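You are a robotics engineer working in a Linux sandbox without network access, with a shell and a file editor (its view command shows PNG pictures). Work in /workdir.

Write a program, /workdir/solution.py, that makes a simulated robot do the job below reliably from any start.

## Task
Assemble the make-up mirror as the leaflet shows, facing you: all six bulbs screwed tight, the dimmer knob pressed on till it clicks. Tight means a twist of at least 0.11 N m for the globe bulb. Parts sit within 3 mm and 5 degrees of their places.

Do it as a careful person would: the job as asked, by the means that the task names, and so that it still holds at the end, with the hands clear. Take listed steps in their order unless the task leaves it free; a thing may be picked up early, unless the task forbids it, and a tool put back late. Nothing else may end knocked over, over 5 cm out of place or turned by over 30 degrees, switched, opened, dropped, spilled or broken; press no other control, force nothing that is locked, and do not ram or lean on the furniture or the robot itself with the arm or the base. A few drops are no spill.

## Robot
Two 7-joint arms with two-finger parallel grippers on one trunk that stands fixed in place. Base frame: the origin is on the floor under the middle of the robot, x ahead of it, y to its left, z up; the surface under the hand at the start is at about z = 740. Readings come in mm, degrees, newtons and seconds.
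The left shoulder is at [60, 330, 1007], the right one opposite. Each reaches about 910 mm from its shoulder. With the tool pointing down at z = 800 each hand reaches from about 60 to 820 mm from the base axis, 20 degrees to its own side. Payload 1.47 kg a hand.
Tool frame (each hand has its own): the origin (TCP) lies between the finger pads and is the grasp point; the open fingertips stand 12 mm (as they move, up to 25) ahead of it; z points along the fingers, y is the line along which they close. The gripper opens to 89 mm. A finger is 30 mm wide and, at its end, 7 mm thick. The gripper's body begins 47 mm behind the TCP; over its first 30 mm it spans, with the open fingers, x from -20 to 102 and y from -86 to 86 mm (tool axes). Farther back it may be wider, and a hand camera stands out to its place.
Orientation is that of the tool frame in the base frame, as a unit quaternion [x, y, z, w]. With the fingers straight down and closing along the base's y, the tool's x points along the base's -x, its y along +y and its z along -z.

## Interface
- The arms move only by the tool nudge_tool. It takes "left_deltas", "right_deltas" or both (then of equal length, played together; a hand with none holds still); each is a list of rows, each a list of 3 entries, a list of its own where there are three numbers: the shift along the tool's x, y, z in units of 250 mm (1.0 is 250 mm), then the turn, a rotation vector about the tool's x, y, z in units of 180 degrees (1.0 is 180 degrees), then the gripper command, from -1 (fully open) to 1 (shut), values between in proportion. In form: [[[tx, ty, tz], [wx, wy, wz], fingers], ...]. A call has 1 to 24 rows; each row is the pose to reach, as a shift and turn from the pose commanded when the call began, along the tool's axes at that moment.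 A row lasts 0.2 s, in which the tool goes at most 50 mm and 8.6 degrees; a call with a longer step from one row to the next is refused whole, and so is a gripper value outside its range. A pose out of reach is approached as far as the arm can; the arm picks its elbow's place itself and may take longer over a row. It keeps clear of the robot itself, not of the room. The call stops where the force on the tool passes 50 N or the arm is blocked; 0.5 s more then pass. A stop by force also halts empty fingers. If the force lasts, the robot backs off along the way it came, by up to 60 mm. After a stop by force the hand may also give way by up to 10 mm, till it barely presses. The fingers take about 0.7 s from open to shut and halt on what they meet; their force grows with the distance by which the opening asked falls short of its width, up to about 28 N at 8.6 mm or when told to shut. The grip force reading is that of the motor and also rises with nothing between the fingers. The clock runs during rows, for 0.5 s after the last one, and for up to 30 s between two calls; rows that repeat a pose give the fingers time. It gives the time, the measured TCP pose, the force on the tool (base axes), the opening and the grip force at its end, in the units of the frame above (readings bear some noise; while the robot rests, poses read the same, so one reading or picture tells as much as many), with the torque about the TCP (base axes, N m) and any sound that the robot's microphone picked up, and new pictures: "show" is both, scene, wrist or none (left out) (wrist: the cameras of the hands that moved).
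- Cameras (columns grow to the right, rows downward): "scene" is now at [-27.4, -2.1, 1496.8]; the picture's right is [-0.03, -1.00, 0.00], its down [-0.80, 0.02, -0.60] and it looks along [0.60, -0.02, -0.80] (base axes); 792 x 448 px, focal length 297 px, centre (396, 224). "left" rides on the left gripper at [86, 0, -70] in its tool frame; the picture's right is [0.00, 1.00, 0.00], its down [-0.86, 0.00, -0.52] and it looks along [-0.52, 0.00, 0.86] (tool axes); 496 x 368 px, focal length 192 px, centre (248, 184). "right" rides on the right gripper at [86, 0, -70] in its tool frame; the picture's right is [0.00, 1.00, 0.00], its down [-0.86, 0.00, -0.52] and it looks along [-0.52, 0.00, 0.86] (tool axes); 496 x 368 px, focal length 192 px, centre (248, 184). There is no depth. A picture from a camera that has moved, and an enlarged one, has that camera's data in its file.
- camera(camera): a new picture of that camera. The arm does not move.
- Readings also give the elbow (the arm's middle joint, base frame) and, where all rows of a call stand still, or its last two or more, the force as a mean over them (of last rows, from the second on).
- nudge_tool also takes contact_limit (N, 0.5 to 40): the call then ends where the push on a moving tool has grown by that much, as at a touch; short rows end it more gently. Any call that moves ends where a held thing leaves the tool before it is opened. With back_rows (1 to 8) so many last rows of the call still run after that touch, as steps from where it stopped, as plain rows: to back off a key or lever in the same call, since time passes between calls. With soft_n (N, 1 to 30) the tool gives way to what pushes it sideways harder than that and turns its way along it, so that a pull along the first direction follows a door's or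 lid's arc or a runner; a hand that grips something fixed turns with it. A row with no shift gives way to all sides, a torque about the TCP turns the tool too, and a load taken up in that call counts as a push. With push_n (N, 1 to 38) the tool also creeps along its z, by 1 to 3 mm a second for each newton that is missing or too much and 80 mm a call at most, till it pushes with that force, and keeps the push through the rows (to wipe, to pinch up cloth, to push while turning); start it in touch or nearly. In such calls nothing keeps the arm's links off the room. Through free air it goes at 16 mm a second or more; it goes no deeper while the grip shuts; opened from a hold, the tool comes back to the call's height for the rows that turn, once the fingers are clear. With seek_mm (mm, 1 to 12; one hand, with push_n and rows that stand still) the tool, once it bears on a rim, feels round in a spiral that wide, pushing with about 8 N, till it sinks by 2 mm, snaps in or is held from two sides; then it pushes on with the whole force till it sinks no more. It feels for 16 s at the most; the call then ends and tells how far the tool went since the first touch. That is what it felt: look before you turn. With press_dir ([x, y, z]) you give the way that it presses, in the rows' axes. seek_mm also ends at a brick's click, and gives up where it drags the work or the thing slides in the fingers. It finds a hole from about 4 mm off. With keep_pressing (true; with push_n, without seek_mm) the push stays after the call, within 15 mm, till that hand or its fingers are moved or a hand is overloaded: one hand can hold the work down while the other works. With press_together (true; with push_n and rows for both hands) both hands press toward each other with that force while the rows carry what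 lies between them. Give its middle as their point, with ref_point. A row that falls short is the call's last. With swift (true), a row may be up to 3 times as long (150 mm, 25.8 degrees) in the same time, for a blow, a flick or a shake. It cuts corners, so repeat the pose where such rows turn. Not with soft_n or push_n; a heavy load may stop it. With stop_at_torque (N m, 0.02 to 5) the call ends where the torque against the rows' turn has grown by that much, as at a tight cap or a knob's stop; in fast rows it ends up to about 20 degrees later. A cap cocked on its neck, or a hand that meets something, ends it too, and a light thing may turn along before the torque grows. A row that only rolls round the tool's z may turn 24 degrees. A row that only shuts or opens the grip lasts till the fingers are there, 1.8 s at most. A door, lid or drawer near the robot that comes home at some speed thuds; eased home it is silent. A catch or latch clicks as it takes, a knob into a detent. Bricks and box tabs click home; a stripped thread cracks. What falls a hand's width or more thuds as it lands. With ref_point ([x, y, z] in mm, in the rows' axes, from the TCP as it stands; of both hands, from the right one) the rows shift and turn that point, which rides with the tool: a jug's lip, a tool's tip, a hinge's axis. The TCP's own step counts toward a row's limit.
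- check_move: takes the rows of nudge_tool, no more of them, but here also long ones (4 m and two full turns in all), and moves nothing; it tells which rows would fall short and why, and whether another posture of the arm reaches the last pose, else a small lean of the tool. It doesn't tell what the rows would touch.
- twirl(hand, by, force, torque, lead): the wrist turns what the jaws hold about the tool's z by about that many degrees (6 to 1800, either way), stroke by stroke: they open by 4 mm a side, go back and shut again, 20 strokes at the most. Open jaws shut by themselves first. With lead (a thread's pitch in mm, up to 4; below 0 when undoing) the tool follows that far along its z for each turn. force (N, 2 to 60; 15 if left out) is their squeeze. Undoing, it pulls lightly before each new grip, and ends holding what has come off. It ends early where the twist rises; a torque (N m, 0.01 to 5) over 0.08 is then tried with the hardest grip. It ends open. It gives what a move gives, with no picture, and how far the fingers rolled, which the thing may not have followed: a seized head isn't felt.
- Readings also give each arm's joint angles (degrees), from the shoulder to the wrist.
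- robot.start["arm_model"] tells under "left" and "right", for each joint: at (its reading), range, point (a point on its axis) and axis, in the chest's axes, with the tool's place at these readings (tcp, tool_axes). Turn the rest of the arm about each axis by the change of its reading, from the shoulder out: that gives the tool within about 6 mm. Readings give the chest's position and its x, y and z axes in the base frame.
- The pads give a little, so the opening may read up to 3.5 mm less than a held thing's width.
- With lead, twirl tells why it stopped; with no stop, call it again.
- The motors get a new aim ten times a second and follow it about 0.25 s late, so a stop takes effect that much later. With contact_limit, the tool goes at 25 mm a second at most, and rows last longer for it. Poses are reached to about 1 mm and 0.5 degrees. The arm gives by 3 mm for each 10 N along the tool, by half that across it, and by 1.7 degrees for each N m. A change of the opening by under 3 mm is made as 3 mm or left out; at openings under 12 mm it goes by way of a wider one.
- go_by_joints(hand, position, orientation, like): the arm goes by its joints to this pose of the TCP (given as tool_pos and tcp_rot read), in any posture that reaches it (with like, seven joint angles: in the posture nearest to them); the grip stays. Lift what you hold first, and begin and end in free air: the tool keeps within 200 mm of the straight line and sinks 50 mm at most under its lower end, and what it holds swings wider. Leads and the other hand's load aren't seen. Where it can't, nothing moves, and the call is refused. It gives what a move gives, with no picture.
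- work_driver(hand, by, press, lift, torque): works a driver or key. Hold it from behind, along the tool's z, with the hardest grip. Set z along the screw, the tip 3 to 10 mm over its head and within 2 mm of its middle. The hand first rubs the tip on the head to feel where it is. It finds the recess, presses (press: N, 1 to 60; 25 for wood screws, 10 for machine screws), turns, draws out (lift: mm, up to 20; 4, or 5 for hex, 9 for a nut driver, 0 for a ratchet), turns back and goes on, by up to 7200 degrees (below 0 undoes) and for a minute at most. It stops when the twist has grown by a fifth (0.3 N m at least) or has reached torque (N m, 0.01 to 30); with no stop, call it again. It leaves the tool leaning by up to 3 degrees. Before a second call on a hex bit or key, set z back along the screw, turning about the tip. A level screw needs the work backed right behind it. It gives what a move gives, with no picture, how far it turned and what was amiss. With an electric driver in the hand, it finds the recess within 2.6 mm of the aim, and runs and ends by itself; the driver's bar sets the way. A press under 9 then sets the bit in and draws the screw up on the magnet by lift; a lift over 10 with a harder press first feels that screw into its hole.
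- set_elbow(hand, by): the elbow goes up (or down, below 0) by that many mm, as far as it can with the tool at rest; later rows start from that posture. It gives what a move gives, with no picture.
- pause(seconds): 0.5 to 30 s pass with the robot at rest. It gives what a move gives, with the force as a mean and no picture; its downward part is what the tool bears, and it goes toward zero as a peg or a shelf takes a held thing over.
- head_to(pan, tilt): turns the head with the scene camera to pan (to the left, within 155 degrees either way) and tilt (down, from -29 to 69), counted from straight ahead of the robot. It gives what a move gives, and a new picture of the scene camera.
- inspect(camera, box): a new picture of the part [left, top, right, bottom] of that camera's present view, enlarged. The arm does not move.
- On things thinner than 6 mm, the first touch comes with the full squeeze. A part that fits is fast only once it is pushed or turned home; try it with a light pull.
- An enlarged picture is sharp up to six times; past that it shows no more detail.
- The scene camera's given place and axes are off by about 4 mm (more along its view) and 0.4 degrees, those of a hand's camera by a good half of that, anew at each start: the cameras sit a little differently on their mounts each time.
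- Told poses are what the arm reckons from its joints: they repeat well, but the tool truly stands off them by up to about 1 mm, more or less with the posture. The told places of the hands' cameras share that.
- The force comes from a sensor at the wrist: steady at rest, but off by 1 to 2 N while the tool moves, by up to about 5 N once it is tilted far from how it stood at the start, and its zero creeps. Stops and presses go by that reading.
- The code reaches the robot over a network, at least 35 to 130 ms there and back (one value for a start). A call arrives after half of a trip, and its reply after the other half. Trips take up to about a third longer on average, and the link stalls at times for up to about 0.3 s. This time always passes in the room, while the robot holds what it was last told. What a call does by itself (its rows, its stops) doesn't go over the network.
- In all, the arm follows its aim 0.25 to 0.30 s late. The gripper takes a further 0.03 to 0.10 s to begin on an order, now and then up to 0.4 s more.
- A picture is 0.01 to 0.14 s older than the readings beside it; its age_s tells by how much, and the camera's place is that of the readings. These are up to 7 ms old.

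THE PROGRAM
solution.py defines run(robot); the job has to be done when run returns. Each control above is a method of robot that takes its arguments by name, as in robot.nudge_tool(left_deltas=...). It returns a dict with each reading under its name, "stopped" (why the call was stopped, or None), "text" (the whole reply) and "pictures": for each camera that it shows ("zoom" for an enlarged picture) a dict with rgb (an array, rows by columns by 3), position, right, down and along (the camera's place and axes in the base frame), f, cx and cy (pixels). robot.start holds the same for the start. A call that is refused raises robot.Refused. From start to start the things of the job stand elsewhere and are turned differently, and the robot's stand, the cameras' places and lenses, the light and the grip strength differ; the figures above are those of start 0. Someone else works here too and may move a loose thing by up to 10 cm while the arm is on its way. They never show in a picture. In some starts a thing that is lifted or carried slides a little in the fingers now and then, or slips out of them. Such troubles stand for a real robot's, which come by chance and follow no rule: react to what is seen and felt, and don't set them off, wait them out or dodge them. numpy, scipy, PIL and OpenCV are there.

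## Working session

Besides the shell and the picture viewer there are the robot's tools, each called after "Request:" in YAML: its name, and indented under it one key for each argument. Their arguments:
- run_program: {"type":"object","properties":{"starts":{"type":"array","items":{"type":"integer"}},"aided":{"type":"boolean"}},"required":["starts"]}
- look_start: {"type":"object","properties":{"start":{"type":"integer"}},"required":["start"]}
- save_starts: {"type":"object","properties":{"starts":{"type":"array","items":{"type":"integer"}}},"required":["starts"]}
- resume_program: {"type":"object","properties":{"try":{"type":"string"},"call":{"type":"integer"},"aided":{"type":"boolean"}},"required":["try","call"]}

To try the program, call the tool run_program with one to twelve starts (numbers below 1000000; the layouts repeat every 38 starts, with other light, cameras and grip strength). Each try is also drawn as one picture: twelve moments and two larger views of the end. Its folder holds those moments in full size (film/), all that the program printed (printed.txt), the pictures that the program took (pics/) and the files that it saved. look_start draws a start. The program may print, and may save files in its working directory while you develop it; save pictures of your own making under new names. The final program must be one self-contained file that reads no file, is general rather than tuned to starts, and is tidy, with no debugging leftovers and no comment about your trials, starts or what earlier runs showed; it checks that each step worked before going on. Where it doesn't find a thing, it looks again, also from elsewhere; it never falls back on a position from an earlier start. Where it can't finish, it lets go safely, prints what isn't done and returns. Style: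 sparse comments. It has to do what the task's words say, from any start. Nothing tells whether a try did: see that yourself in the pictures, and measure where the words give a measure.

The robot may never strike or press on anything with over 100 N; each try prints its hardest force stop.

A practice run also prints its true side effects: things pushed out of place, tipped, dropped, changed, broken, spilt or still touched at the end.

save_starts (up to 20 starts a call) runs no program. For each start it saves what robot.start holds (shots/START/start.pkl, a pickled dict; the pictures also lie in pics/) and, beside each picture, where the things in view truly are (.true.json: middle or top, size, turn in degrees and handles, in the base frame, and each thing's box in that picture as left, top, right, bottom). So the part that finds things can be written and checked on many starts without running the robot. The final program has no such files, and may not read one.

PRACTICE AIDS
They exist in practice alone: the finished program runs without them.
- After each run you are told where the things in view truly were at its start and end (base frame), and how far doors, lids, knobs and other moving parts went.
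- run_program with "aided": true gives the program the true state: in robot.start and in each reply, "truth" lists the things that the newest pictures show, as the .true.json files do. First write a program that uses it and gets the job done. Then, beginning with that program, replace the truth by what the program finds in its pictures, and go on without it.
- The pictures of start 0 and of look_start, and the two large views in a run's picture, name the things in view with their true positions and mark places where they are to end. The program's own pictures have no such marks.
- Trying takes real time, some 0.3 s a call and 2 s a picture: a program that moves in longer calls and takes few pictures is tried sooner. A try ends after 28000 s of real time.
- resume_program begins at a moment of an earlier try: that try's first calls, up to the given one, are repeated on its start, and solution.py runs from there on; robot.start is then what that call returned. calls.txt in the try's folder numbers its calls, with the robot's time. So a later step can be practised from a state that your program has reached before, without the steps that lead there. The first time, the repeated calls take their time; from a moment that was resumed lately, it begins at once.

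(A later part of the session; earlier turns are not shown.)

```bash
cd /workdir && cat src/e_find.py src/f_bench.py
```

```text
# ---------------------------------------------------------------- finding things

def best(found):
    return max(found, key=lambda f: f[0], default=(0, None))


def spun(point, yaws, anchor=(0, 0, 0)):
    return [shift(point) @ turn(Z, yaw) @ shift(np.negative(anchor)) for yaw in yaws]


def within(T, half, points):
    return (np.abs(apply(inv(T), points)[..., :2]) < half).all(-1)


def level(point, z):
    return np.array([point[0], point[1], z])


def settle(picture, outline, T, yaw=2):
    """Refines the pose of something that stands level at a known height."""
    return fit([picture], outline, T, (5, 5, .3, .05, .05, yaw), 4)


def find_table(picture):
    """The middle of the table's front edge."""
    return best(match(picture, table_outline, [shift(x, y, TABLE)], 30, 6)
                for x in range(120, 481, 60) for y in range(-240, 241, 60))[1][:3, 3]


def find_cloth(picture, centre, reach):
    """Boxes round large pink heaps."""
    points, layers, seen = picture.from_above(level(centre, TABLE + 20), reach, 8)
    pink = layers @ np.float32(PINK)
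    count, labels = cv2.connectedComponents(((pink > np.median(pink[seen]) + .45) & seen).astype('u1'))
    heaps = [points[labels == i] for i in range(1, count) if (labels == i).sum() > 130]
    return [(shift((h.min(0) + h.max(0)) / 2), (*np.ptp(h, axis=0)[:2] / 2, 50), 0) for h in heaps]


def find_frame(picture, centre, reach):
    spots = blobs(picture, GOLD, 9, level(centre, FRAME_REST + 19), reach + 120, 20)
    layout, guesses = SOCKETS * [1, 1, 0], []
    for a in spots:
        for b in spots[np.abs(norm(spots - a) - 90) < 8]:
            yaw = np.degrees(np.arctan2(*(a - b)[1::-1])) - 90
            for socket in layout[:4]:
                T = spun(level(a, FRAME_REST), [yaw], socket)[0]
                misses = norm(apply(T, layout)[:, None, :2] - spots[:, :2]).min(1)
                guesses.append((np.exp(-(misses / 10) ** 2).sum(), T))
    score, T = best(match(picture, frame_outline, [T @ turn(Z, a) for a in (-2, 0, 2)], 8)
                    for _, T in sorted(guesses, key=lambda g: -g[0])[:6])
    if T is None:
        return score, T
    T = settle(picture, frame_outline, T)[1]
    return score, best((match(picture, tongue_outline, [F], 2)[0], F) for F in (T, T @ turn(Z, 180)))[1]


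def find_foot(picture, centre, reach, free):
    spots = [p for p in blobs(picture, GOLD, 20, level(centre, TABLE + 42), reach + 30, 12) if free(p)][:4]
    score, T = best(match(picture, foot_outline, spun(p, range(0, 360, 10), SLOT - 12 * Z), 16, 4) for p in spots)
    if T is None:
        return score, T
    score, T = match(picture, foot_outline, [T @ turn(Z, a) for a in range(-8, 9, 2)], 8)
    return score, settle(picture, foot_outline, T)[1]


def find_boards(picture, centre, reach, free):
    found = []
    for p in [p for p in blobs(picture, DARK, 60, level(centre, BOARD_TOP), reach, 12) if free(p)][:5]:
        score, T = match(picture, board_outline, spun(p, range(-90, 90, 6)), 60, 6)
        score, T = match(picture, board_outline, [T @ turn(Z, a) for a in range(-4, 5, 2)], 8)
        if score > .4:
            found.append((score, settle(picture, board_outline, T)[1]))
    return distinct(found, 140)[:2]


def holders_on(picture, board):
    """The three holders' mouths, whichever way round the board lies."""
    def score(places):
        return sum(match(picture, holder_outline, [shift(p)], 2, 1)[0] for p in places)
    return max((apply(board, HOLDERS * [a, b, 1]) for a in (1, -1) for b in (1, -1)), key=score)


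def find_leaflet(picture, centre, reach):
    score, T = best(match(picture, leaflet_outline, spun(level(centre, TABLE) + (x, y, 0), range(-24, 25, 4)), 48, 8)
                    for x in range(0, reach, 100) for y in range(-reach, reach + 1, 100))
    return match(picture, leaflet_outline, [T @ turn(Z, a) for a in range(-4, 5)], 16)


def find_round(picture, outline, kind, radius, top, centre, reach, free):
    spots = [p for p in blobs(picture, kind, radius, level(centre, top - 3), reach, 16) if free(p)][:6]
    cell = min(2, 3 / picture.scale(centre))
    return best(match(picture, outline, [shift(level(p, top))], .7 * radius, cell) for p in spots)


def find_globes(picture, centre, reach, free):
    spots = [p for p in blobs(picture, PALE, GLOBE, level(centre, TABLE + 27), reach, 60) if free(p)]
    eye = picture.pose[:3, 3]
    found = [match(picture, globe_outline, [shift(p + unit(eye - p) * d) for d in (0, -8, 10, 22)], 14) for p in spots]
    return distinct([f for f in found if f[0] > .4], 30)


def distinct(found, apart):
    kept = []
    for score, T in sorted(found, key=lambda f: -f[0]):
        if all(norm(T[:3, 3] - K[:3, 3]) > apart for _, K in kept):
            kept.append((score, T))
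    return kept


def bulb_at(centre, axis):
    return pointing(centre, axis, np.cross(axis, (.1, .2, 1)))


def fit_globe(picture, centre):
    """Refines a globe's place: (share of its outline that fits, centre)."""
    view = pointing(centre, centre - picture.pose[:3, 3], X + .3 * Y)
    share, T = fit([picture], globe_outline, view, (4, 4, 15, 0, 0, 0), 3.5)
    return share, T[:3, 3]


def bulb_axis(views, guess=None):
    """The way from globe to base that suits these (picture, globe centre) best: (score, axis)."""
    def score(axis):
        return sum(evidence(picture, bulb_outline, bulb_at(centre, axis)) for picture, centre in views)

    def around(axis, step, n):
        T = bulb_at(np.zeros(3), axis)
        return [(T @ twist((0, 0, 0, a * step, b * step, 0)))[:3, 2] for a in range(-n, n + 1) for b in range(-n, n + 1)]

    axes = around(guess, 8, 2) if guess is not None else [
        heading(a) * np.sin(t) - Z * np.cos(t) for t in np.radians([0, 18, 36, 54, 70, 85, 100, 115, 130, 150])
        for a in np.linspace(0, 360, int(1 + 40 * np.sin(t)), endpoint=False)]
    leads = sorted(axes, key=score)[-3:]
    return best((score(a), a) for lead in leads for a in around(lead, 3, 2))


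def fit_bulb(picture, T, doubt=6):
    return fit([picture], bulb_outline, T, (2, 2, 2, doubt, doubt, 0), 2.5)


def fit_limb(picture, T, reach=8):
    """Finds a globe that lies close before the camera; its turn stays."""
    way = unit(T[:3, 3] - picture.pose[:3, 3])
    views = [pointing(T[:3, 3] + way * d, way, picture.pose[:3, 0]) for d in np.arange(-reach, reach + 1, 4)]
    view = match(picture, limb_outline, views, reach, .7)[1]
    share, view = fit([picture], limb_outline, view, (2, 2, 6, 0, 0, 0), 1.2)
    return share, pose(view[:3, 3], T[:3, :3])


def fit_carried(picture, T):
    """Finds a bulb that is held from the side."""
    share, T = fit_limb(picture, T)
    return share, fit([picture], lambda eye: bulb_outline(eye) * (np.arange(12) < 9), T, (.2, .2, .2, 6, 6, 0), 2.5)[1]


def fit_held(picture, T):
    """Finds a bulb that is held end on."""
    T = fit_limb(picture, T)[1]
    leans = [T @ twist((0, 0, 0, a, b, 0)) for a in np.arange(-12, 13, 1.5) for b in np.arange(-12, 13, 1.5)]
    tips = distinct([(evidence(picture, held_outline, L), L @ shift(40 * Z)) for L in leans], 2.5)[:4]
    found = [fit([picture], held_outline, L, (1, 1, 1, 3, 3, 0), 1) for L in [T] + [tip @ shift(-40 * Z) for _, tip in tips]]
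    return max(found, key=lambda f: f[0] - .004 * angle(f[1][:3, 2], T[:3, 2]))


def fit_collar(picture, B):
    """Finds the socket that a bulb points into: (share of it that fits, how far the globe stands out)."""
    def collar(out):
        return B @ shift(0, 0, out) @ turn(X, 180)
    out = max(np.arange(25, 47, .5), key=lambda out: match(picture, collar_outline(out), [collar(out)], 1, .5)[0])
    M = match(picture, collar_outline(out), [collar(out)], 2, .5)[1]
    share, M = fit([picture], collar_outline(out), M, (1, 1, 2, 0, 0, 0), 1.2)
    return share, apply(inv(B), picture.on_plane(picture.project(M[:3, 3]), B[:3, 3], B[:3, 0]))[2]


def pointer_yaw(picture, T):
    """The knob's pose, turned so that its y runs along the dark pointer."""
    yaws = np.arange(0, 360., 1)
    rays = np.array([apply(T @ turn(Z, yaw), np.outer(np.linspace(4.5, 10, 8), Y)) for yaw in yaws])
    light = picture.at(picture.project(rays))[..., 0].mean(1)
    dark = np.maximum(0, (np.median(light) + light.min()) / 2 - light)
    first = yaws[light.argmin()]
    off = wrap(yaws - first)
    return T @ turn(Z, first + np.average(off, weights=dark * (np.abs(off) < 20) + 1e-9))


def fit_foot(picture, T):
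    return settle(picture, foot_outline, T)


def fit_dish(picture, T):
    return fit([picture], dish_outline, T, (3, 3, 1.5, 3, 3, 0), 4)


def fit_knob(picture, T):
    share, T = fit([picture], knob_outline, T, (3, 3, 1, 1.5, 1.5, 0), 3.5)
    return share, pointer_yaw(picture, T)


# ---------------------------------------------------------------- the bench

ROUND = {'knob': (knob_outline, np.add(GOLD, (.4, 0, 0)), 13, 18), 'dish': (dish_outline, PINK, 28, 26)}


def leaning(point, tilt, toward, roll):
    """A pose at a point whose z points down, leaning toward a heading."""
    return shift(point) @ turn(Z, toward) @ turn(Y, 180 - tilt) @ turn(Z, roll)


class Bench:
    """The robot at its table: what stands where, and the ways to look, take and put."""

    def __init__(self, robot):
        self.robot, self.state, self.room = robot, robot.start, Room()
        self.left, self.right = self.arms = Arm(self, 'left'), Arm(self, 'right')
        self.left.other, self.right.other = self.right, self.left
        self.scene = self.table = None
        self.places, self.fitted, self.seen = {}, set(), set()
        self.count = self.setbacks = self.snaps = 0

    def call(self, name, **arguments):
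        self.state = {**self.state, **getattr(self.robot, name)(**arguments)}
        self.snaps += 'heard: snap' in self.state['text']
        return self.state

    def note(self, name, T):
        self.places[name] = T
        self.room.things[name] = [(T @ S, half, r) for S, half, r in SHAPES[name.split()[0]]]
        for part in self.fitted & set(SEATS) if name == 'foot' else ():
            self.note(part, T @ SEATS[part])

    def add(self, kind, T):
        self.count += 1
        self.note(f'{kind} {self.count}', T)
        return f'{kind} {self.count}'

    def forget(self, *names):
        for name in names:
            self.places.pop(name, None)
            self.room.things.pop(name, None)

    def loose(self, kind):
        return [name for name in self.places if name.startswith(kind) and name not in self.fitted]

    def spot(self, name):
        return self.places[name][:3, 3]

    @property
    def bearer(self):
        """The arm that holds the frame, if any."""
        return next((arm for arm in self.arms if arm.held == 'frame'), None)

    def arms_by(self, point):
        return self.arms if point[1] > self.table[1] else self.arms[::-1]

    def free(self, point, *names):
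        """Whether a point lies over the table and not over the large things."""
        areas = {'frame': (shift(0, 0, 0), (96, 118)), 'foot': (shift(0, 0, 0), (98, 55)), 'leaflet': (shift(300, 0, 0), (305, 240))}
        return (abs(point[1] - self.table[1]) < TABLE_HALF - 15 and point[0] > self.table[0] - 40 and
                not any(within(self.places[n] @ S, half, point) for n, (S, half) in areas.items()
                        if n in self.places and n not in names and self.places[n][2, 2] > .9))

    def screened(self, picture, point):
        """Whether the dish or the standing frame, which mirrors things, lies on the way from the camera to a point."""
        way = point + (picture.pose[:3, 3] - point) * np.linspace(0, 1, 150)[:, None]
        screens = [('dish', (0, 0, -13), (18, 18, 18))] + [('frame', (0, 0, 30), (100, 122, 45))] * ('frame' in self.fitted)
        return any((np.abs(apply(inv(self.places[name]), way) - middle) < half).all(1).any()
                   for name, middle, half in screens if name in self.places)

    def floor(self, point):
        on_board = any(within(self.places[name], (110, 75), point) for name in self.loose('board'))
        return BOARD_TOP if on_board else TABLE

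    # -- the scene camera

    def find_walls(self):
        self.call('head_to', pan=0, tilt=52)
        self.scene = Camera(self, 'scene', lambda: np.eye(4))
        self.table = find_table(Picture(self.scene.lens, self.scene))
        x, y = self.table[:2]
        self.room.things['walls'] = [(shift(0, y - TABLE_HALF - 485, 1000), (2000, 500, 2000), 0),
                                     (shift(x + TABLE_DEPTH + 470, 0, 1000), (500, 2000, 2000), 0),
                                     (shift(x + 660, y + TABLE_HALF + 485, 1000), (500, 500, 2000), 0)]

    def survey(self):
        """Draws both arms back and notes everything that isn't fitted yet."""
        for arm in self.arms:
            arm.park()
        centre, reach = self.table + (330, 0, 0), 700
        picture = self.scene.overview([self.table + (x, y, 0) for x in (-30, 680) for y in (-570, 570)])
        if 'leaflet' not in self.places:
            self.room.things['cloth'] = find_cloth(picture, centre, reach)
            score, T = find_leaflet(picture, centre, 400)
            if score > .6:
                self.note('leaflet', T)
        if 'frame' not in self.fitted and not self.bearer:
            self.note_frame(picture, centre, reach)
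        self.note_foot(picture, centre, reach)
        rest = self.places.get('rest', shift(0, 0, 0)) @ shift(0, -35, 0)
        boards = find_boards(picture, centre, reach, lambda p: self.free(p) and not within(rest, (105, 165), p))
        self.forget(*self.loose('board'), *self.loose('holder'), *self.loose('bulb'))
        for _, T in boards:
            self.add('board', T)
            for mouth in holders_on(picture, T):
                self.add('holder', shift(mouth))
        if 'dish' in self.fitted and 'foot' in self.places and match(picture, dish_outline, [self.places['dish']], 4)[0] < .25:
            self.fitted.remove('dish')
        for name in ROUND:
            if name not in self.fitted and not self.note_round(name, picture, centre, reach):
                self.forget(name)
        self.note_globes(picture, centre, reach)

    def note_frame(self, picture, centre, reach):
        score, T = find_frame(picture, centre, reach)
        for name in ('frame', 'rest') if score > .5 else ():
            self.note(name, T)
        if score <= .5:
            self.forget('frame')

    def note_foot(self, picture, centre, reach):
        """Finds the foot, unless it still stands where it was put."""
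        if 'foot' in self.fitted or 'frame' in self.fitted:
            share, T = fit_foot(picture, self.places['foot'])
            if share > .4 and norm(T[:3, 3] - self.spot('foot')) < 4:
                return
        if 'frame' in self.fitted:
            score, T = match(picture, foot_outline, [self.places['foot'] @ turn(Z, a) for a in range(-30, 31, 3)], 120, 4)
            share, T = fit_foot(picture, T)
            return self.note('foot', T) if share > .4 else None
        self.fitted.discard('foot')
        score, T = find_foot(picture, centre, reach, lambda p: self.free(p, 'foot'))
        self.note('foot', T) if score > .5 else self.forget('foot')

    def note_round(self, name, picture, centre, reach):
        outline, kind, radius, height = ROUND[name]
        score, T = find_round(picture, outline, kind, radius, BOARD_TOP + height, centre, reach, self.free)
        if score < .6:
            return False
        T = shift(picture.on_plane(picture.project(T[:3, 3]), (self.floor(T[:3, 3]) + height) * Z))
        self.note(name, settle(picture, outline, T, 0)[1])
        return True

    def note_globes(self, picture, centre, reach):
        for score, T in find_globes(picture, centre, reach, self.free):
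            point = T[:3, 3]
            if self.screened(picture, point) or score < .75 and fit_globe(self.scene.look(point, 30), point)[0] < .5:
                continue
            standing = picture.on_plane(picture.project(point), (BOARD_TOP + BULB_TIP) * Z)
            if all(norm((standing - self.spot(h))[:2]) > 12 for h in self.loose('holder')):
                standing = picture.on_plane(picture.project(point), (self.floor(point) + GLOBE) * Z)
            self.add('bulb', bulb_at(standing, -Z))

    # -- the hand cameras

    def calibrate(self, arm):
        """Finds how a hand's camera sits, from three views of the frame with the wrist rolled."""
        F = self.places['frame']
        middle = apply(F, 25 * Z)
        toward = yaw_of(pointing(middle, Z, middle - arm.chain.points[1]))
        views = [(tilt / 10, [leaning(middle, tilt, toward, roll + sense * d) @ shift(0, 0, -215) for d in (0, 100, 200)])
                 for tilt in (0, 15, 30) for roll in range(0, 360, 60) for sense in (1, -1)]
        views = [(cost + arm.strain(poses[0]), poses) for cost, poses in views]
        pictures = []
        first, second, _ = views[arm.reach(views)][1]
        for _ in range(3):
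            if pictures:
                arm.roll(rotvec(inv(first) @ second)[2])
            pictures.append(arm.camera.look(apply(F, SOCKETS), 35))
        score, F = find_frame(pictures[0], middle, 110)
        arm.camera.mount = np.zeros(6)
        share = 0
        if score > .4:
            share, F = fit(pictures, frame_outline, F, (8, 8, .3, .1, .1, 2), 8, mount=(2.5, 2.5, 5, .25, .25, .25))
        if share < .65:
            arm.camera.mount = np.zeros(6)
            raise Trouble(f'the {arm.side} camera does not see the frame well')
        self.note('frame', F)

    def hover(self, arm, point, distance=250, away=None):
        """Brings the hand's camera over a point."""
        toward = yaw_of(pointing(point, Z, point - arm.chain.points[1])) if away is None else away
        views = [(tilt / 12, leaning(point, tilt, toward, roll) @ shift(0, 0, -distance) @ inv(arm.camera.offset))
                 for tilt in ((0, 15, 30) if away is None else (20, 30)) for roll in range(0, 360, 30)]
        arm.reach([(cost + arm.strain(T), [T]) for cost, T in views])

    def look_round(self, arm, point, away=None, reach=125):
        """Looks down on a point and notes anew the loose things near it."""
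        self.hover(arm, point, away=away)
        picture = arm.camera.look(point, reach + 25)
        for name in self.loose('board'):
            if norm(self.spot(name) - point) < reach + 110:
                self.check_board(name, picture)
        for name in ROUND:
            if name in self.loose(name) and norm(self.spot(name) - point) < reach:
                self.note_round(name, picture, self.spot(name), 110)
        known = {name: self.places[name] for name in self.loose('bulb')}
        self.forget(*[name for name, T in known.items() if norm((T[:3, 3] - point)[:2]) < reach - 30])
        for score, T in find_globes(picture, point, reach, self.free):
            share, centre = fit_globe(picture, T[:3, 3])
            if share < .5 or not -6 < centre[2] - TABLE - GLOBE < 60 or self.screened(picture, centre):
                continue
            close = arm.camera.look(centre, 48)
            centre = fit_globe(close, centre)[1]
            T = bulb_at(centre, -Z)
            if not self.holder_under(centre):
                T = fit_bulb(close, bulb_at(centre, bulb_axis([(close, centre)])[1]))[1]
            same = [name for name, K in known.items() if norm(K[:3, 3] - centre) < 30]
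            name = same[0] if same else self.add('bulb', T)
            self.note(name, T)
            if angle(close.eye(T), Z) < 135 or self.holder_under(centre):
                self.seen.add(name)
        return picture

    def check_board(self, name, picture):
        """Follows a board, with its holders, to where a picture shows it."""
        board = self.places[name]
        holders = [h for h in self.loose('holder') if within(board, (110, 75), self.spot(h))]
        mouths = [apply(inv(board), self.spot(h)) for h in holders]

        def outline(eye):
            return np.vstack([board_outline(eye)] + [holder_outline(eye) + np.r_[m, np.zeros(9)] for m in mouths])

        score, T = match(picture, outline, [board @ turn(Z, a) for a in range(-3, 4)], 10)
        if score > .25:
            T = settle(picture, outline, T)[1]
            self.note(name, T)
            for holder, mouth in zip(holders, mouths):
                self.note(holder, shift(apply(T, mouth)))

    def holder_under(self, centre):
        near = [h for h in self.loose('holder') if norm(self.spot(h) + (BULB_TIP - 13) * Z - centre) < 13]
        return near[0] if near else None

    # -- taking and putting

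    def roomy(self, poses, width, back=(0, 12, 25, 45, 70), skip=()):
        """The least gap that the hand keeps on its way along its z to each of these poses."""
        lanes = np.asarray(poses)[:, None] @ np.array([shift(0, 0, -b) for b in back])
        return self.room.hand_clearance(lanes, hand_balls(width), skip).min(1)

    def take(self, arm, name, grasps, size, refit, view=48, square=False):
        """Grips a thing by the best of (cost, grasp in its own frame, poses it is to pass); gives that one's index."""
        width, T = size + 11, self.places[name]
        poses = T @ np.array([grasp[1] for grasp in grasps])
        gaps = self.roomy(poses, width)
        costs = arm.strain(poses) + np.where(gaps > .5, np.maximum(0, 4 - gaps), np.inf)
        index = arm.reach([(c + cost, [P @ shift(0, 0, -70), P] + [S @ G for S in then or [shift(0, 0, 55) @ T]])
                           for c, P, (cost, G, then) in zip(costs, poses, grasps)], width=width)
        share, found = refit(arm.camera.look(T[:3, 3], view), T)
        if share < .45 or norm(found[:3, 3] - T[:3, 3]) > 14:
            raise Trouble(f'the {name.split()[0]} is not where it was')
        self.note(name, found)
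        moved = found @ inv(T)
        P = (moved if square else shift(found[:3, 3] - T[:3, 3]) @ turn(Z, rotvec(moved)[2], T[:3, 3])) @ poses[index]
        arm.move(P @ shift(0, 0, -32))
        if arm.move(P, step=5, settle=1, contact_limit=5):
            raise Trouble(f'the fingers met something by the {name.split()[0]}')
        if abs(arm.grip(0) - size + 1.5) > 4:
            arm.grip(width)
            raise Trouble(f'the fingers missed the {name.split()[0]}')
        arm.held, arm.grasp, arm.source = name, inv(found) @ arm.pose, found
        self.forget(name)
        return index

    def lift(self, arm):
        arm.move(shift(0, 0, 15) @ arm.pose, shift(0, 0, 55) @ arm.pose, step=20, settle=1)

    def check_hold(self, arm, size, refit, *also):
        """Looks how the held thing sits in the fingers."""
        picture = arm.camera.look([arm.load[:3, 3], *also], size / 2 + (12 if also else 28))
        share, T = refit(picture, arm.load)
        if abs(arm.opening - size + 1.5) > 5:
            raise Slipped(f'the {arm.held.split()[0]} left the fingers')
        if share > .35:
            arm.grasp = inv(T) @ arm.pose
        return picture

    def release(self, arm, width, back=65):
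        name, T = arm.held, arm.load
        arm.grip(width)
        arm.held = None
        self.note(name, T)
        arm.move(arm.pose @ shift(0, 0, -back), step=25)
```

```bash
cd /workdir && cat src/g_job.py src/h_foot.py
```

```text
# ---------------------------------------------------------------- the job

# How far ahead of the TCP a globe's centre is held: from the side, and end on.
GLOBE_DEPTH, END_DEPTH = 14, 8
# How far a globe's centre stands out from the socket's mouth.
LOOSE, TIGHT = 37.8, 29.5
# The thread's lead in mm a degree, the degrees for which it surely runs free, and the twist to reach in N m.
LEAD, FREE_TURNS, TWIST = 2.25 / 360, 760, .19


def lit(k):
    """The name of the bulb in a socket."""
    return f'bulb in socket {k}'


def facing(T, out, roll):
    """A pose on a thing's z axis that points back at it."""
    return T @ pointing(out * Z, -Z, Y) @ turn(Z, roll)


class Job(Bench):

    def __init__(self, robot):
        super().__init__(robot)
        self.calibrated, self.raised = False, None
        self.turned, self.tight = {}, set()

    def prepare(self):
        self.find_walls()
        self.survey()
        for arm in self.arms:
            if 'frame' not in self.places:
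                self.search('frame')
            self.calibrate(arm)
            arm.park()
        F = self.places['frame']
        picture = self.scene.look(apply(F, SOCKETS), 35)
        fit([picture], frame_outline, F, (.3, .3, .3, .05, .05, .1), 12, mount=(4, 4, 8, .4, .4, .4))
        self.forget('leaflet', 'rest')
        self.calibrated = True
        self.survey()

    # -- bulbs into the holders

    def lying(self):
        return [name for name in self.loose('bulb') if not self.holder_under(self.spot(name))]

    def stand_bulbs(self, chosen):
        """Stands the chosen bulbs in the holders, where the hand can take them end on."""
        waiting, arm = set(), None
        for _ in range(20):
            names = [name for name in chosen() if name not in waiting]
            if not names:
                return
            name = min(names, key=lambda n: (self.arms_by(self.spot(n))[0] is not arm, n not in self.seen, self.spot(n)[0]))
            arm = self.arms_by(self.spot(name))[0]
            arm.other.park()
            point = self.spot(name)
            for away in (None, 90 * arm.sign, 180):
                if name in self.places and name not in self.seen:
                    self.look_round(arm, point, away)
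            if name in chosen():
                waiting = set() if self.stand_bulb(arm, name) else waiting | {name}

    def crowding(self, point):
        """Whether a bulb here would hinder the taking of the knob or the dish."""
        return any(norm((self.spot(name) - point)[:2]) < ROUND[name][2] + 48 for name in ROUND if name in self.loose(name))

    def bulb_places(self, arm, name):
        """(cost, pose) of a bulb stood in a free holder or laid on a free spot."""
        body = as_balls(SHAPES['bulb'])
        places = []
        for holder in self.loose('holder'):
            T = bulb_at(self.spot(holder) + (BULB_TIP - 13) * Z, -Z)
            if self.room.hand_clearance(T, body, (name, holder, *self.loose('board'))) > 2 and not self.crowding(T[:3, 3]):
                places += [(8 * (self.arms_by(T[:3, 3])[0] is not arm), T @ turn(Z, roll)) for roll in range(0, 360, 30)]
        spots = [self.table + (x, arm.sign * y, 0) for x in range(90, 400, 30) for y in range(210, 500, 30)]
        gaps = self.room.clearance(np.array(spots)[:, None] + 10 * Z, 0, (name, 'table'))
        for i in np.argsort(-np.minimum(gaps, 90) + .05 * norm(np.array(spots) - (450, 330 * arm.sign, TABLE)))[:1]:
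            places += [(25, leaning(spots[i] + (GLOBE + .5) * Z, 69, toward, roll))
                       for toward in (-45, 0, 45) for roll in range(0, 360, 30) if gaps[i] > 55]
        return places

    def place_costs(self, arm, name, places, grasps):
        poses = np.array([T for _, T in places])[None] @ np.array(grasps)[:, None]
        cost = np.array([c for c, _ in places]) + arm.strain(poses)
        ok = np.isfinite(cost) & (poses[..., 2, 2] < -.2) & (np.abs(poses[..., 2, 1]) < .55)
        gaps = np.full(cost.shape, -1.)
        gaps[ok] = self.roomy(poses[ok], 51, (0, 30, 65), (name,)) if ok.any() else []
        return cost + np.where(gaps > 1.5, np.maximum(0, 5 - gaps), np.inf)

    def stand_bulb(self, arm, name):
        B = self.places[name]
        base = yaw_of(pointing(B[:3, 3], Z, B[:3, 2] + 1e-6 * X))
        poses = np.array([leaning(B[:3, 3], tilt, base + toward, roll - toward) @ shift(0, 0, -GLOBE_DEPTH)
                          for tilt in (0, 15, 30, 42, 54) for toward in ((0, 30, -30, 60, -60, 90, -90, 180) if tilt else (0,))
                          for roll in (0, 15, -15, 30, -30, 180, 165, 195, 150, 210)])
        grasps = inv(B) @ poses
        grasps = grasps[(np.abs(grasps[:, 2, 1]) < .52) & (self.roomy(poses, 51) > .5) & np.isfinite(arm.strain(poses))]
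        places = self.bulb_places(arm, name)
        if not len(grasps) or not places:
            return False
        axis = grasps[:, 2, :3]
        costs = self.place_costs(arm, name, places, grasps).min(1) + 8 * np.abs(axis[:, 1]) + 5 * (axis[:, 0] < 0) - 3 * axis[:, 2]
        if not np.isfinite(costs).any():
            return False
        self.take(arm, name, [(c, G, None) for c, G in zip(costs, grasps)], 2 * GLOBE, fit_bulb)
        self.lift(arm)
        self.check_hold(arm, 2 * GLOBE, fit_carried)
        places = self.bulb_places(arm, name)
        costs = self.place_costs(arm, name, places, [arm.grasp])[0]
        ways = [(c, [shift(0, 0, up) @ T @ arm.grasp for up in (60, 0)]) for c, (_, T) in zip(costs, places)]
        T = places[arm.reach(ways)][1]
        holder = self.holder_under(T[:3, 3])
        self.check_hold(arm, 2 * GLOBE, fit_carried)
        arm.move(shift(0, 0, 17) @ T @ arm.grasp, step=20, settle=1)
        if not holder:
            arm.move(T @ arm.grasp, step=2, settle=1, contact_limit=2.5)
        elif arm.insert(T, -Z, 6) > 5:
            raise Trouble('a bulb does not go into its holder')
        self.release(arm, 51)
        self.note(name, T)
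        if not holder:
            self.seen.discard(name)
        return True

    # -- 1: the foot

    def foot_goal(self):
        """A clear place near the robot where the foot, with the frame in it, faces the robot."""
        rest = self.spot('rest')
        poses = np.array([flat(rest[0] + x, self.table[1] + y, TABLE, -90) for x in range(150, 330, 5) for y in range(-90, 91, 10)])
        frame = as_balls([(SEATS['frame'] @ S, half, r) for S, half, r in SHAPES['frame'][:1]])
        gaps = self.room.hand_clearance(poses, np.vstack([as_balls(SHAPES['foot']), frame]), ('foot', 'table', *self.fitted, *self.lying()))
        x, y = poses[:, 0, 3], poses[:, 1, 3]
        cost = x / 8 + np.abs(y) / 60 + np.abs(y - self.table[1]) ** 2 / 2500 + np.maximum(0, 13 - gaps) * 2
        return poses[np.argmin(cost)]

    def foot_path(self, A, B):
        """A cost and poses that carry the foot from A to B, as low as can be."""
        body, swing = as_balls(SHAPES['foot']), wrap(yaw_of(B) - yaw_of(A))
        middle = (A[:3, 3] + B[:3, 3]) / 2
        turning = sorted((middle + (x, y, 0) for x in range(-30, 91, 20) for y in range(-90, 91, 30)),
                         key=lambda p: norm(p - A[:3, 3]) + norm(p - B[:3, 3]))
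        for height in (9, 24, 80):
            up = shift(0, 0, height)
            for point in [None] + turning:
                turns = [] if point is None else [flat(*point, yaw_of(A) + swing * s) for s in (0, .5, 1)]
                path = [up @ T for T in (A, *turns, B)]
                gaps = self.room.hand_clearance(path[:1] + between(path, 15, 6), body, ('foot', 'table', *self.fitted))
                ramp = np.arange(len(gaps)) * 1.5 - .5
                if (gaps > np.minimum(7, np.minimum(gaps[0] + ramp, gaps[-1] + ramp[::-1]))).all():
                    return height / 4 + len(gaps) / 10, path + [B]
        return np.inf, [B]

    def foot_moves(self, arm, A, goal):
        """(cost, grasp, path) for carrying the foot to its goal or a part of the way."""
        body, swing = as_balls(SHAPES['foot']), wrap(yaw_of(goal) - yaw_of(A))
        ends = [(0, goal)]
        for share in (.7, .5, .3, 0):
            stops = np.array([shift(x, y, 0) @ goal @ turn(Z, (share - 1) * swing) for x in range(0, 91, 10) for y in range(-60, 61, 20)])
            stops = stops[self.room.hand_clearance(stops, body, ('foot', 'table', *self.fitted)) > 10]
            ends += [(15 + abs(swing) * (1 - share) / 8, B) for B in stops[np.argsort(norm(stops[:, :3, 3] - goal[:3, 3]))[:1]]
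                     if abs(swing) * share > 15 or norm(B[:3, 3] - A[:3, 3]) > 30]
        moves = []
        for base, B in ends:
            cost, path = self.foot_path(A, B)
            for tilt, toward, roll in [(t, d, r) for t in (0, 12, 24, 36, 46) for d in (0, 180)[:2 if t else 1] for r in (0, 180)]:
                G = leaning(SLOT - (15 - tilt / 9) * Z, tilt, toward, roll) @ shift(0, 0, -12)
                moves.append((base + cost + tilt / 15 + arm.strain(np.array(path) @ G).max(), G, path))
        return moves

    def look_at_foot(self, arm, local=(0, 0, 20)):
        point = apply(self.places['foot'], local)
        self.hover(arm, point, 230)
        picture = arm.camera.look(point, 140)
        score, T = match(picture, foot_outline, [self.places['foot'] @ turn(Z, a) for a in range(-6, 7, 2)], 12)
        share, T = fit_foot(picture, T)
        if share < .5:
            raise Trouble('the foot is not where it was')
        self.note('foot', T)
        return T

    def turn_foot(self):
        goal, body = self.foot_goal(), as_balls(SHAPES['foot'])

        def in_the_way():
            poses = [self.places['foot'], goal]
            return [name for name in self.lying() if self.room.hand_clearance(poses, body, set(self.room.things) - {name}).min() < 25]

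        self.stand_bulbs(in_the_way)
        goal = self.foot_goal()
        for _ in range(5):
            A = self.places['foot']
            if abs(wrap(yaw_of(A) + 90)) < 2 and norm(A[:3, 3] - goal[:3, 3]) < 12:
                return self.fitted.add('foot')
            moves = {arm: self.foot_moves(arm, A, goal) for arm in self.arms}
            arm = min(self.arms, key=lambda a: min(m[0] + a.strain(A @ m[1]) for m in moves[a]))
            arm.other.park()
            path = moves[arm][self.take(arm, 'foot', moves[arm], 33.5, fit_foot, 105)][2]
            arm.move(shift(0, 0, path[0][2, 3] - TABLE) @ arm.pose, step=6, settle=1)
            arm.move(*[T @ arm.grasp for T in path[1:-1]], step=15, swing=6, settle=1)
            arm.move(shift(0, 0, 8) @ path[-1] @ arm.grasp, step=20)
            arm.move(path[-1] @ arm.grasp, step=2, settle=1)
            self.release(arm, 48)
            self.note('foot', path[-1])
            self.look_at_foot(arm)
        raise Trouble('the foot does not face the robot')

    # -- 2 and 3: the knob and the dish

    def fetch_round(self, name, size, refit, depths, rolls):
        """Brings the knob or the dish over its seat on the foot; gives the arm that holds it."""
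        arm, seat = self.arms_by(self.spot(name))[0], SEATS[name]
        arm.other.park()
        self.look_round(arm, self.spot(name))
        share, T = refit(arm.camera.look(self.spot(name), size), self.places[name])
        if share < .45:
            raise Trouble(f'the {name} is not where it was')
        self.note(name, T)
        seats = np.array([self.places['foot'] @ seat @ turn(Z, roll) for roll in rolls])
        grasps = [(tilt / 6 - depth / 3, leaning(-depth * Z, tilt, toward, roll) @ shift(0, 0, -tip_depth(size) - tilt / 4))
                  for depth in depths for tilt in (0, 14, 28) for toward in range(0, 360, 20) for roll in ((0, 180) if tilt else (0,))]

        def costs(G):
            gaps = self.roomy(seats @ G, size + 11, skip=(name,))
            return arm.strain(seats @ G) + np.where(gaps > .5, np.maximum(0, 5 - gaps), np.inf)

        grasps = [(c + costs(G).min(), G, None) for c, G in grasps]
        for _ in range(4):
            try:
                self.take(arm, name, grasps, size, refit)
                break
            except Cramped:
                near = sorted(self.loose('bulb'), key=lambda n: norm(self.spot(n) - self.spot(name)))
                if not any(self.stand_bulb(arm, n) for n in near if self.crowding(self.spot(n))):
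                    raise
        else:
            raise Cramped(f'the {name} is hemmed in')
        self.lift(arm)
        self.check_hold(arm, size, refit)
        ways = [(c, [shift(0, 0, up) @ S @ arm.grasp for up in (75, 0)]) for c, S in zip(costs(arm.grasp), seats)]
        seat = seat @ turn(Z, rolls[arm.reach(ways)])
        picture = arm.camera.look(apply(self.places['foot'] @ seat, -15 * Z), 75)
        share, T = fit_foot(picture, self.places['foot'])
        if share < .3:
            raise Trouble('the foot is not where it was')
        self.note('foot', T)
        arm.move(shift(0, 0, 28) @ T @ seat @ arm.grasp, step=20, settle=1)
        self.check_hold(arm, size, refit)
        return arm, T @ seat

    def fit_knob(self):
        arm, seat = self.fetch_round('knob', 26, fit_knob, (14.5, 12), (0,))
        arm.move(shift(0, 0, 17) @ seat @ arm.grasp, step=6, settle=1)
        if arm.insert(seat, -Z, 10, step=1.5) > 10:
            raise Trouble('the knob does not find its shaft')
        for push in (12, 18, 24):
            if not self.snaps:
                arm.press(-Z, push, 8)
        self.release(arm, 37)
        self.fitted.add('knob')
        self.note('knob', seat)

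    def press_knob(self):
        """Presses a knob that has not clicked yet with the shut fingers."""
        arm = self.arms_by(self.spot('knob'))[0]
        arm.other.park()
        top = apply(self.look_at_foot(arm) @ SEATS['knob'], 8 * Z)
        pokes = np.array([leaning(top, tilt, 0, roll) @ shift(0, 0, -tip_depth(0)) for tilt in (0, 12) for roll in range(0, 360, 30)])
        gaps = self.roomy(shift(0, 0, -8) @ pokes, 0, skip=('knob', 'foot'))
        ways = [(arm.strain(P) if gap > 3 else np.inf, [shift(0, 0, 60) @ P, P]) for P, gap in zip(pokes, gaps)]
        P = pokes[arm.reach(ways, width=0)]
        arm.move(shift(0, 0, 5) @ P, step=20, settle=1)
        arm.press(-Z, 36, 15)
        self.snaps += P[2, 3] - arm.pose[2, 3] > 7
        arm.move(shift(0, 0, 60) @ arm.pose, step=20)
        if not self.snaps:
            raise Trouble('the knob does not click')

    def fit_dish(self):
        arm, seat = self.fetch_round('dish', 56, fit_dish, (16, 12), range(0, 360, 20))
        arm.move(shift(0, 0, 9) @ seat @ arm.grasp, step=10, settle=1)
        if arm.insert(seat, -Z, 2.5, step=1.5) > 3:
            raise Trouble('the dish does not go into its ring')
        self.release(arm, 67)
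        share, T = fit_dish(arm.camera.look(seat[:3, 3], 45), seat)
        if share < .45 or norm(T[:3, 3] - seat[:3, 3]) > 3 or angle(T[:3, 2], Z) > 4:
            raise Trouble('the dish does not sit in its ring')
        self.fitted.add('dish')
```

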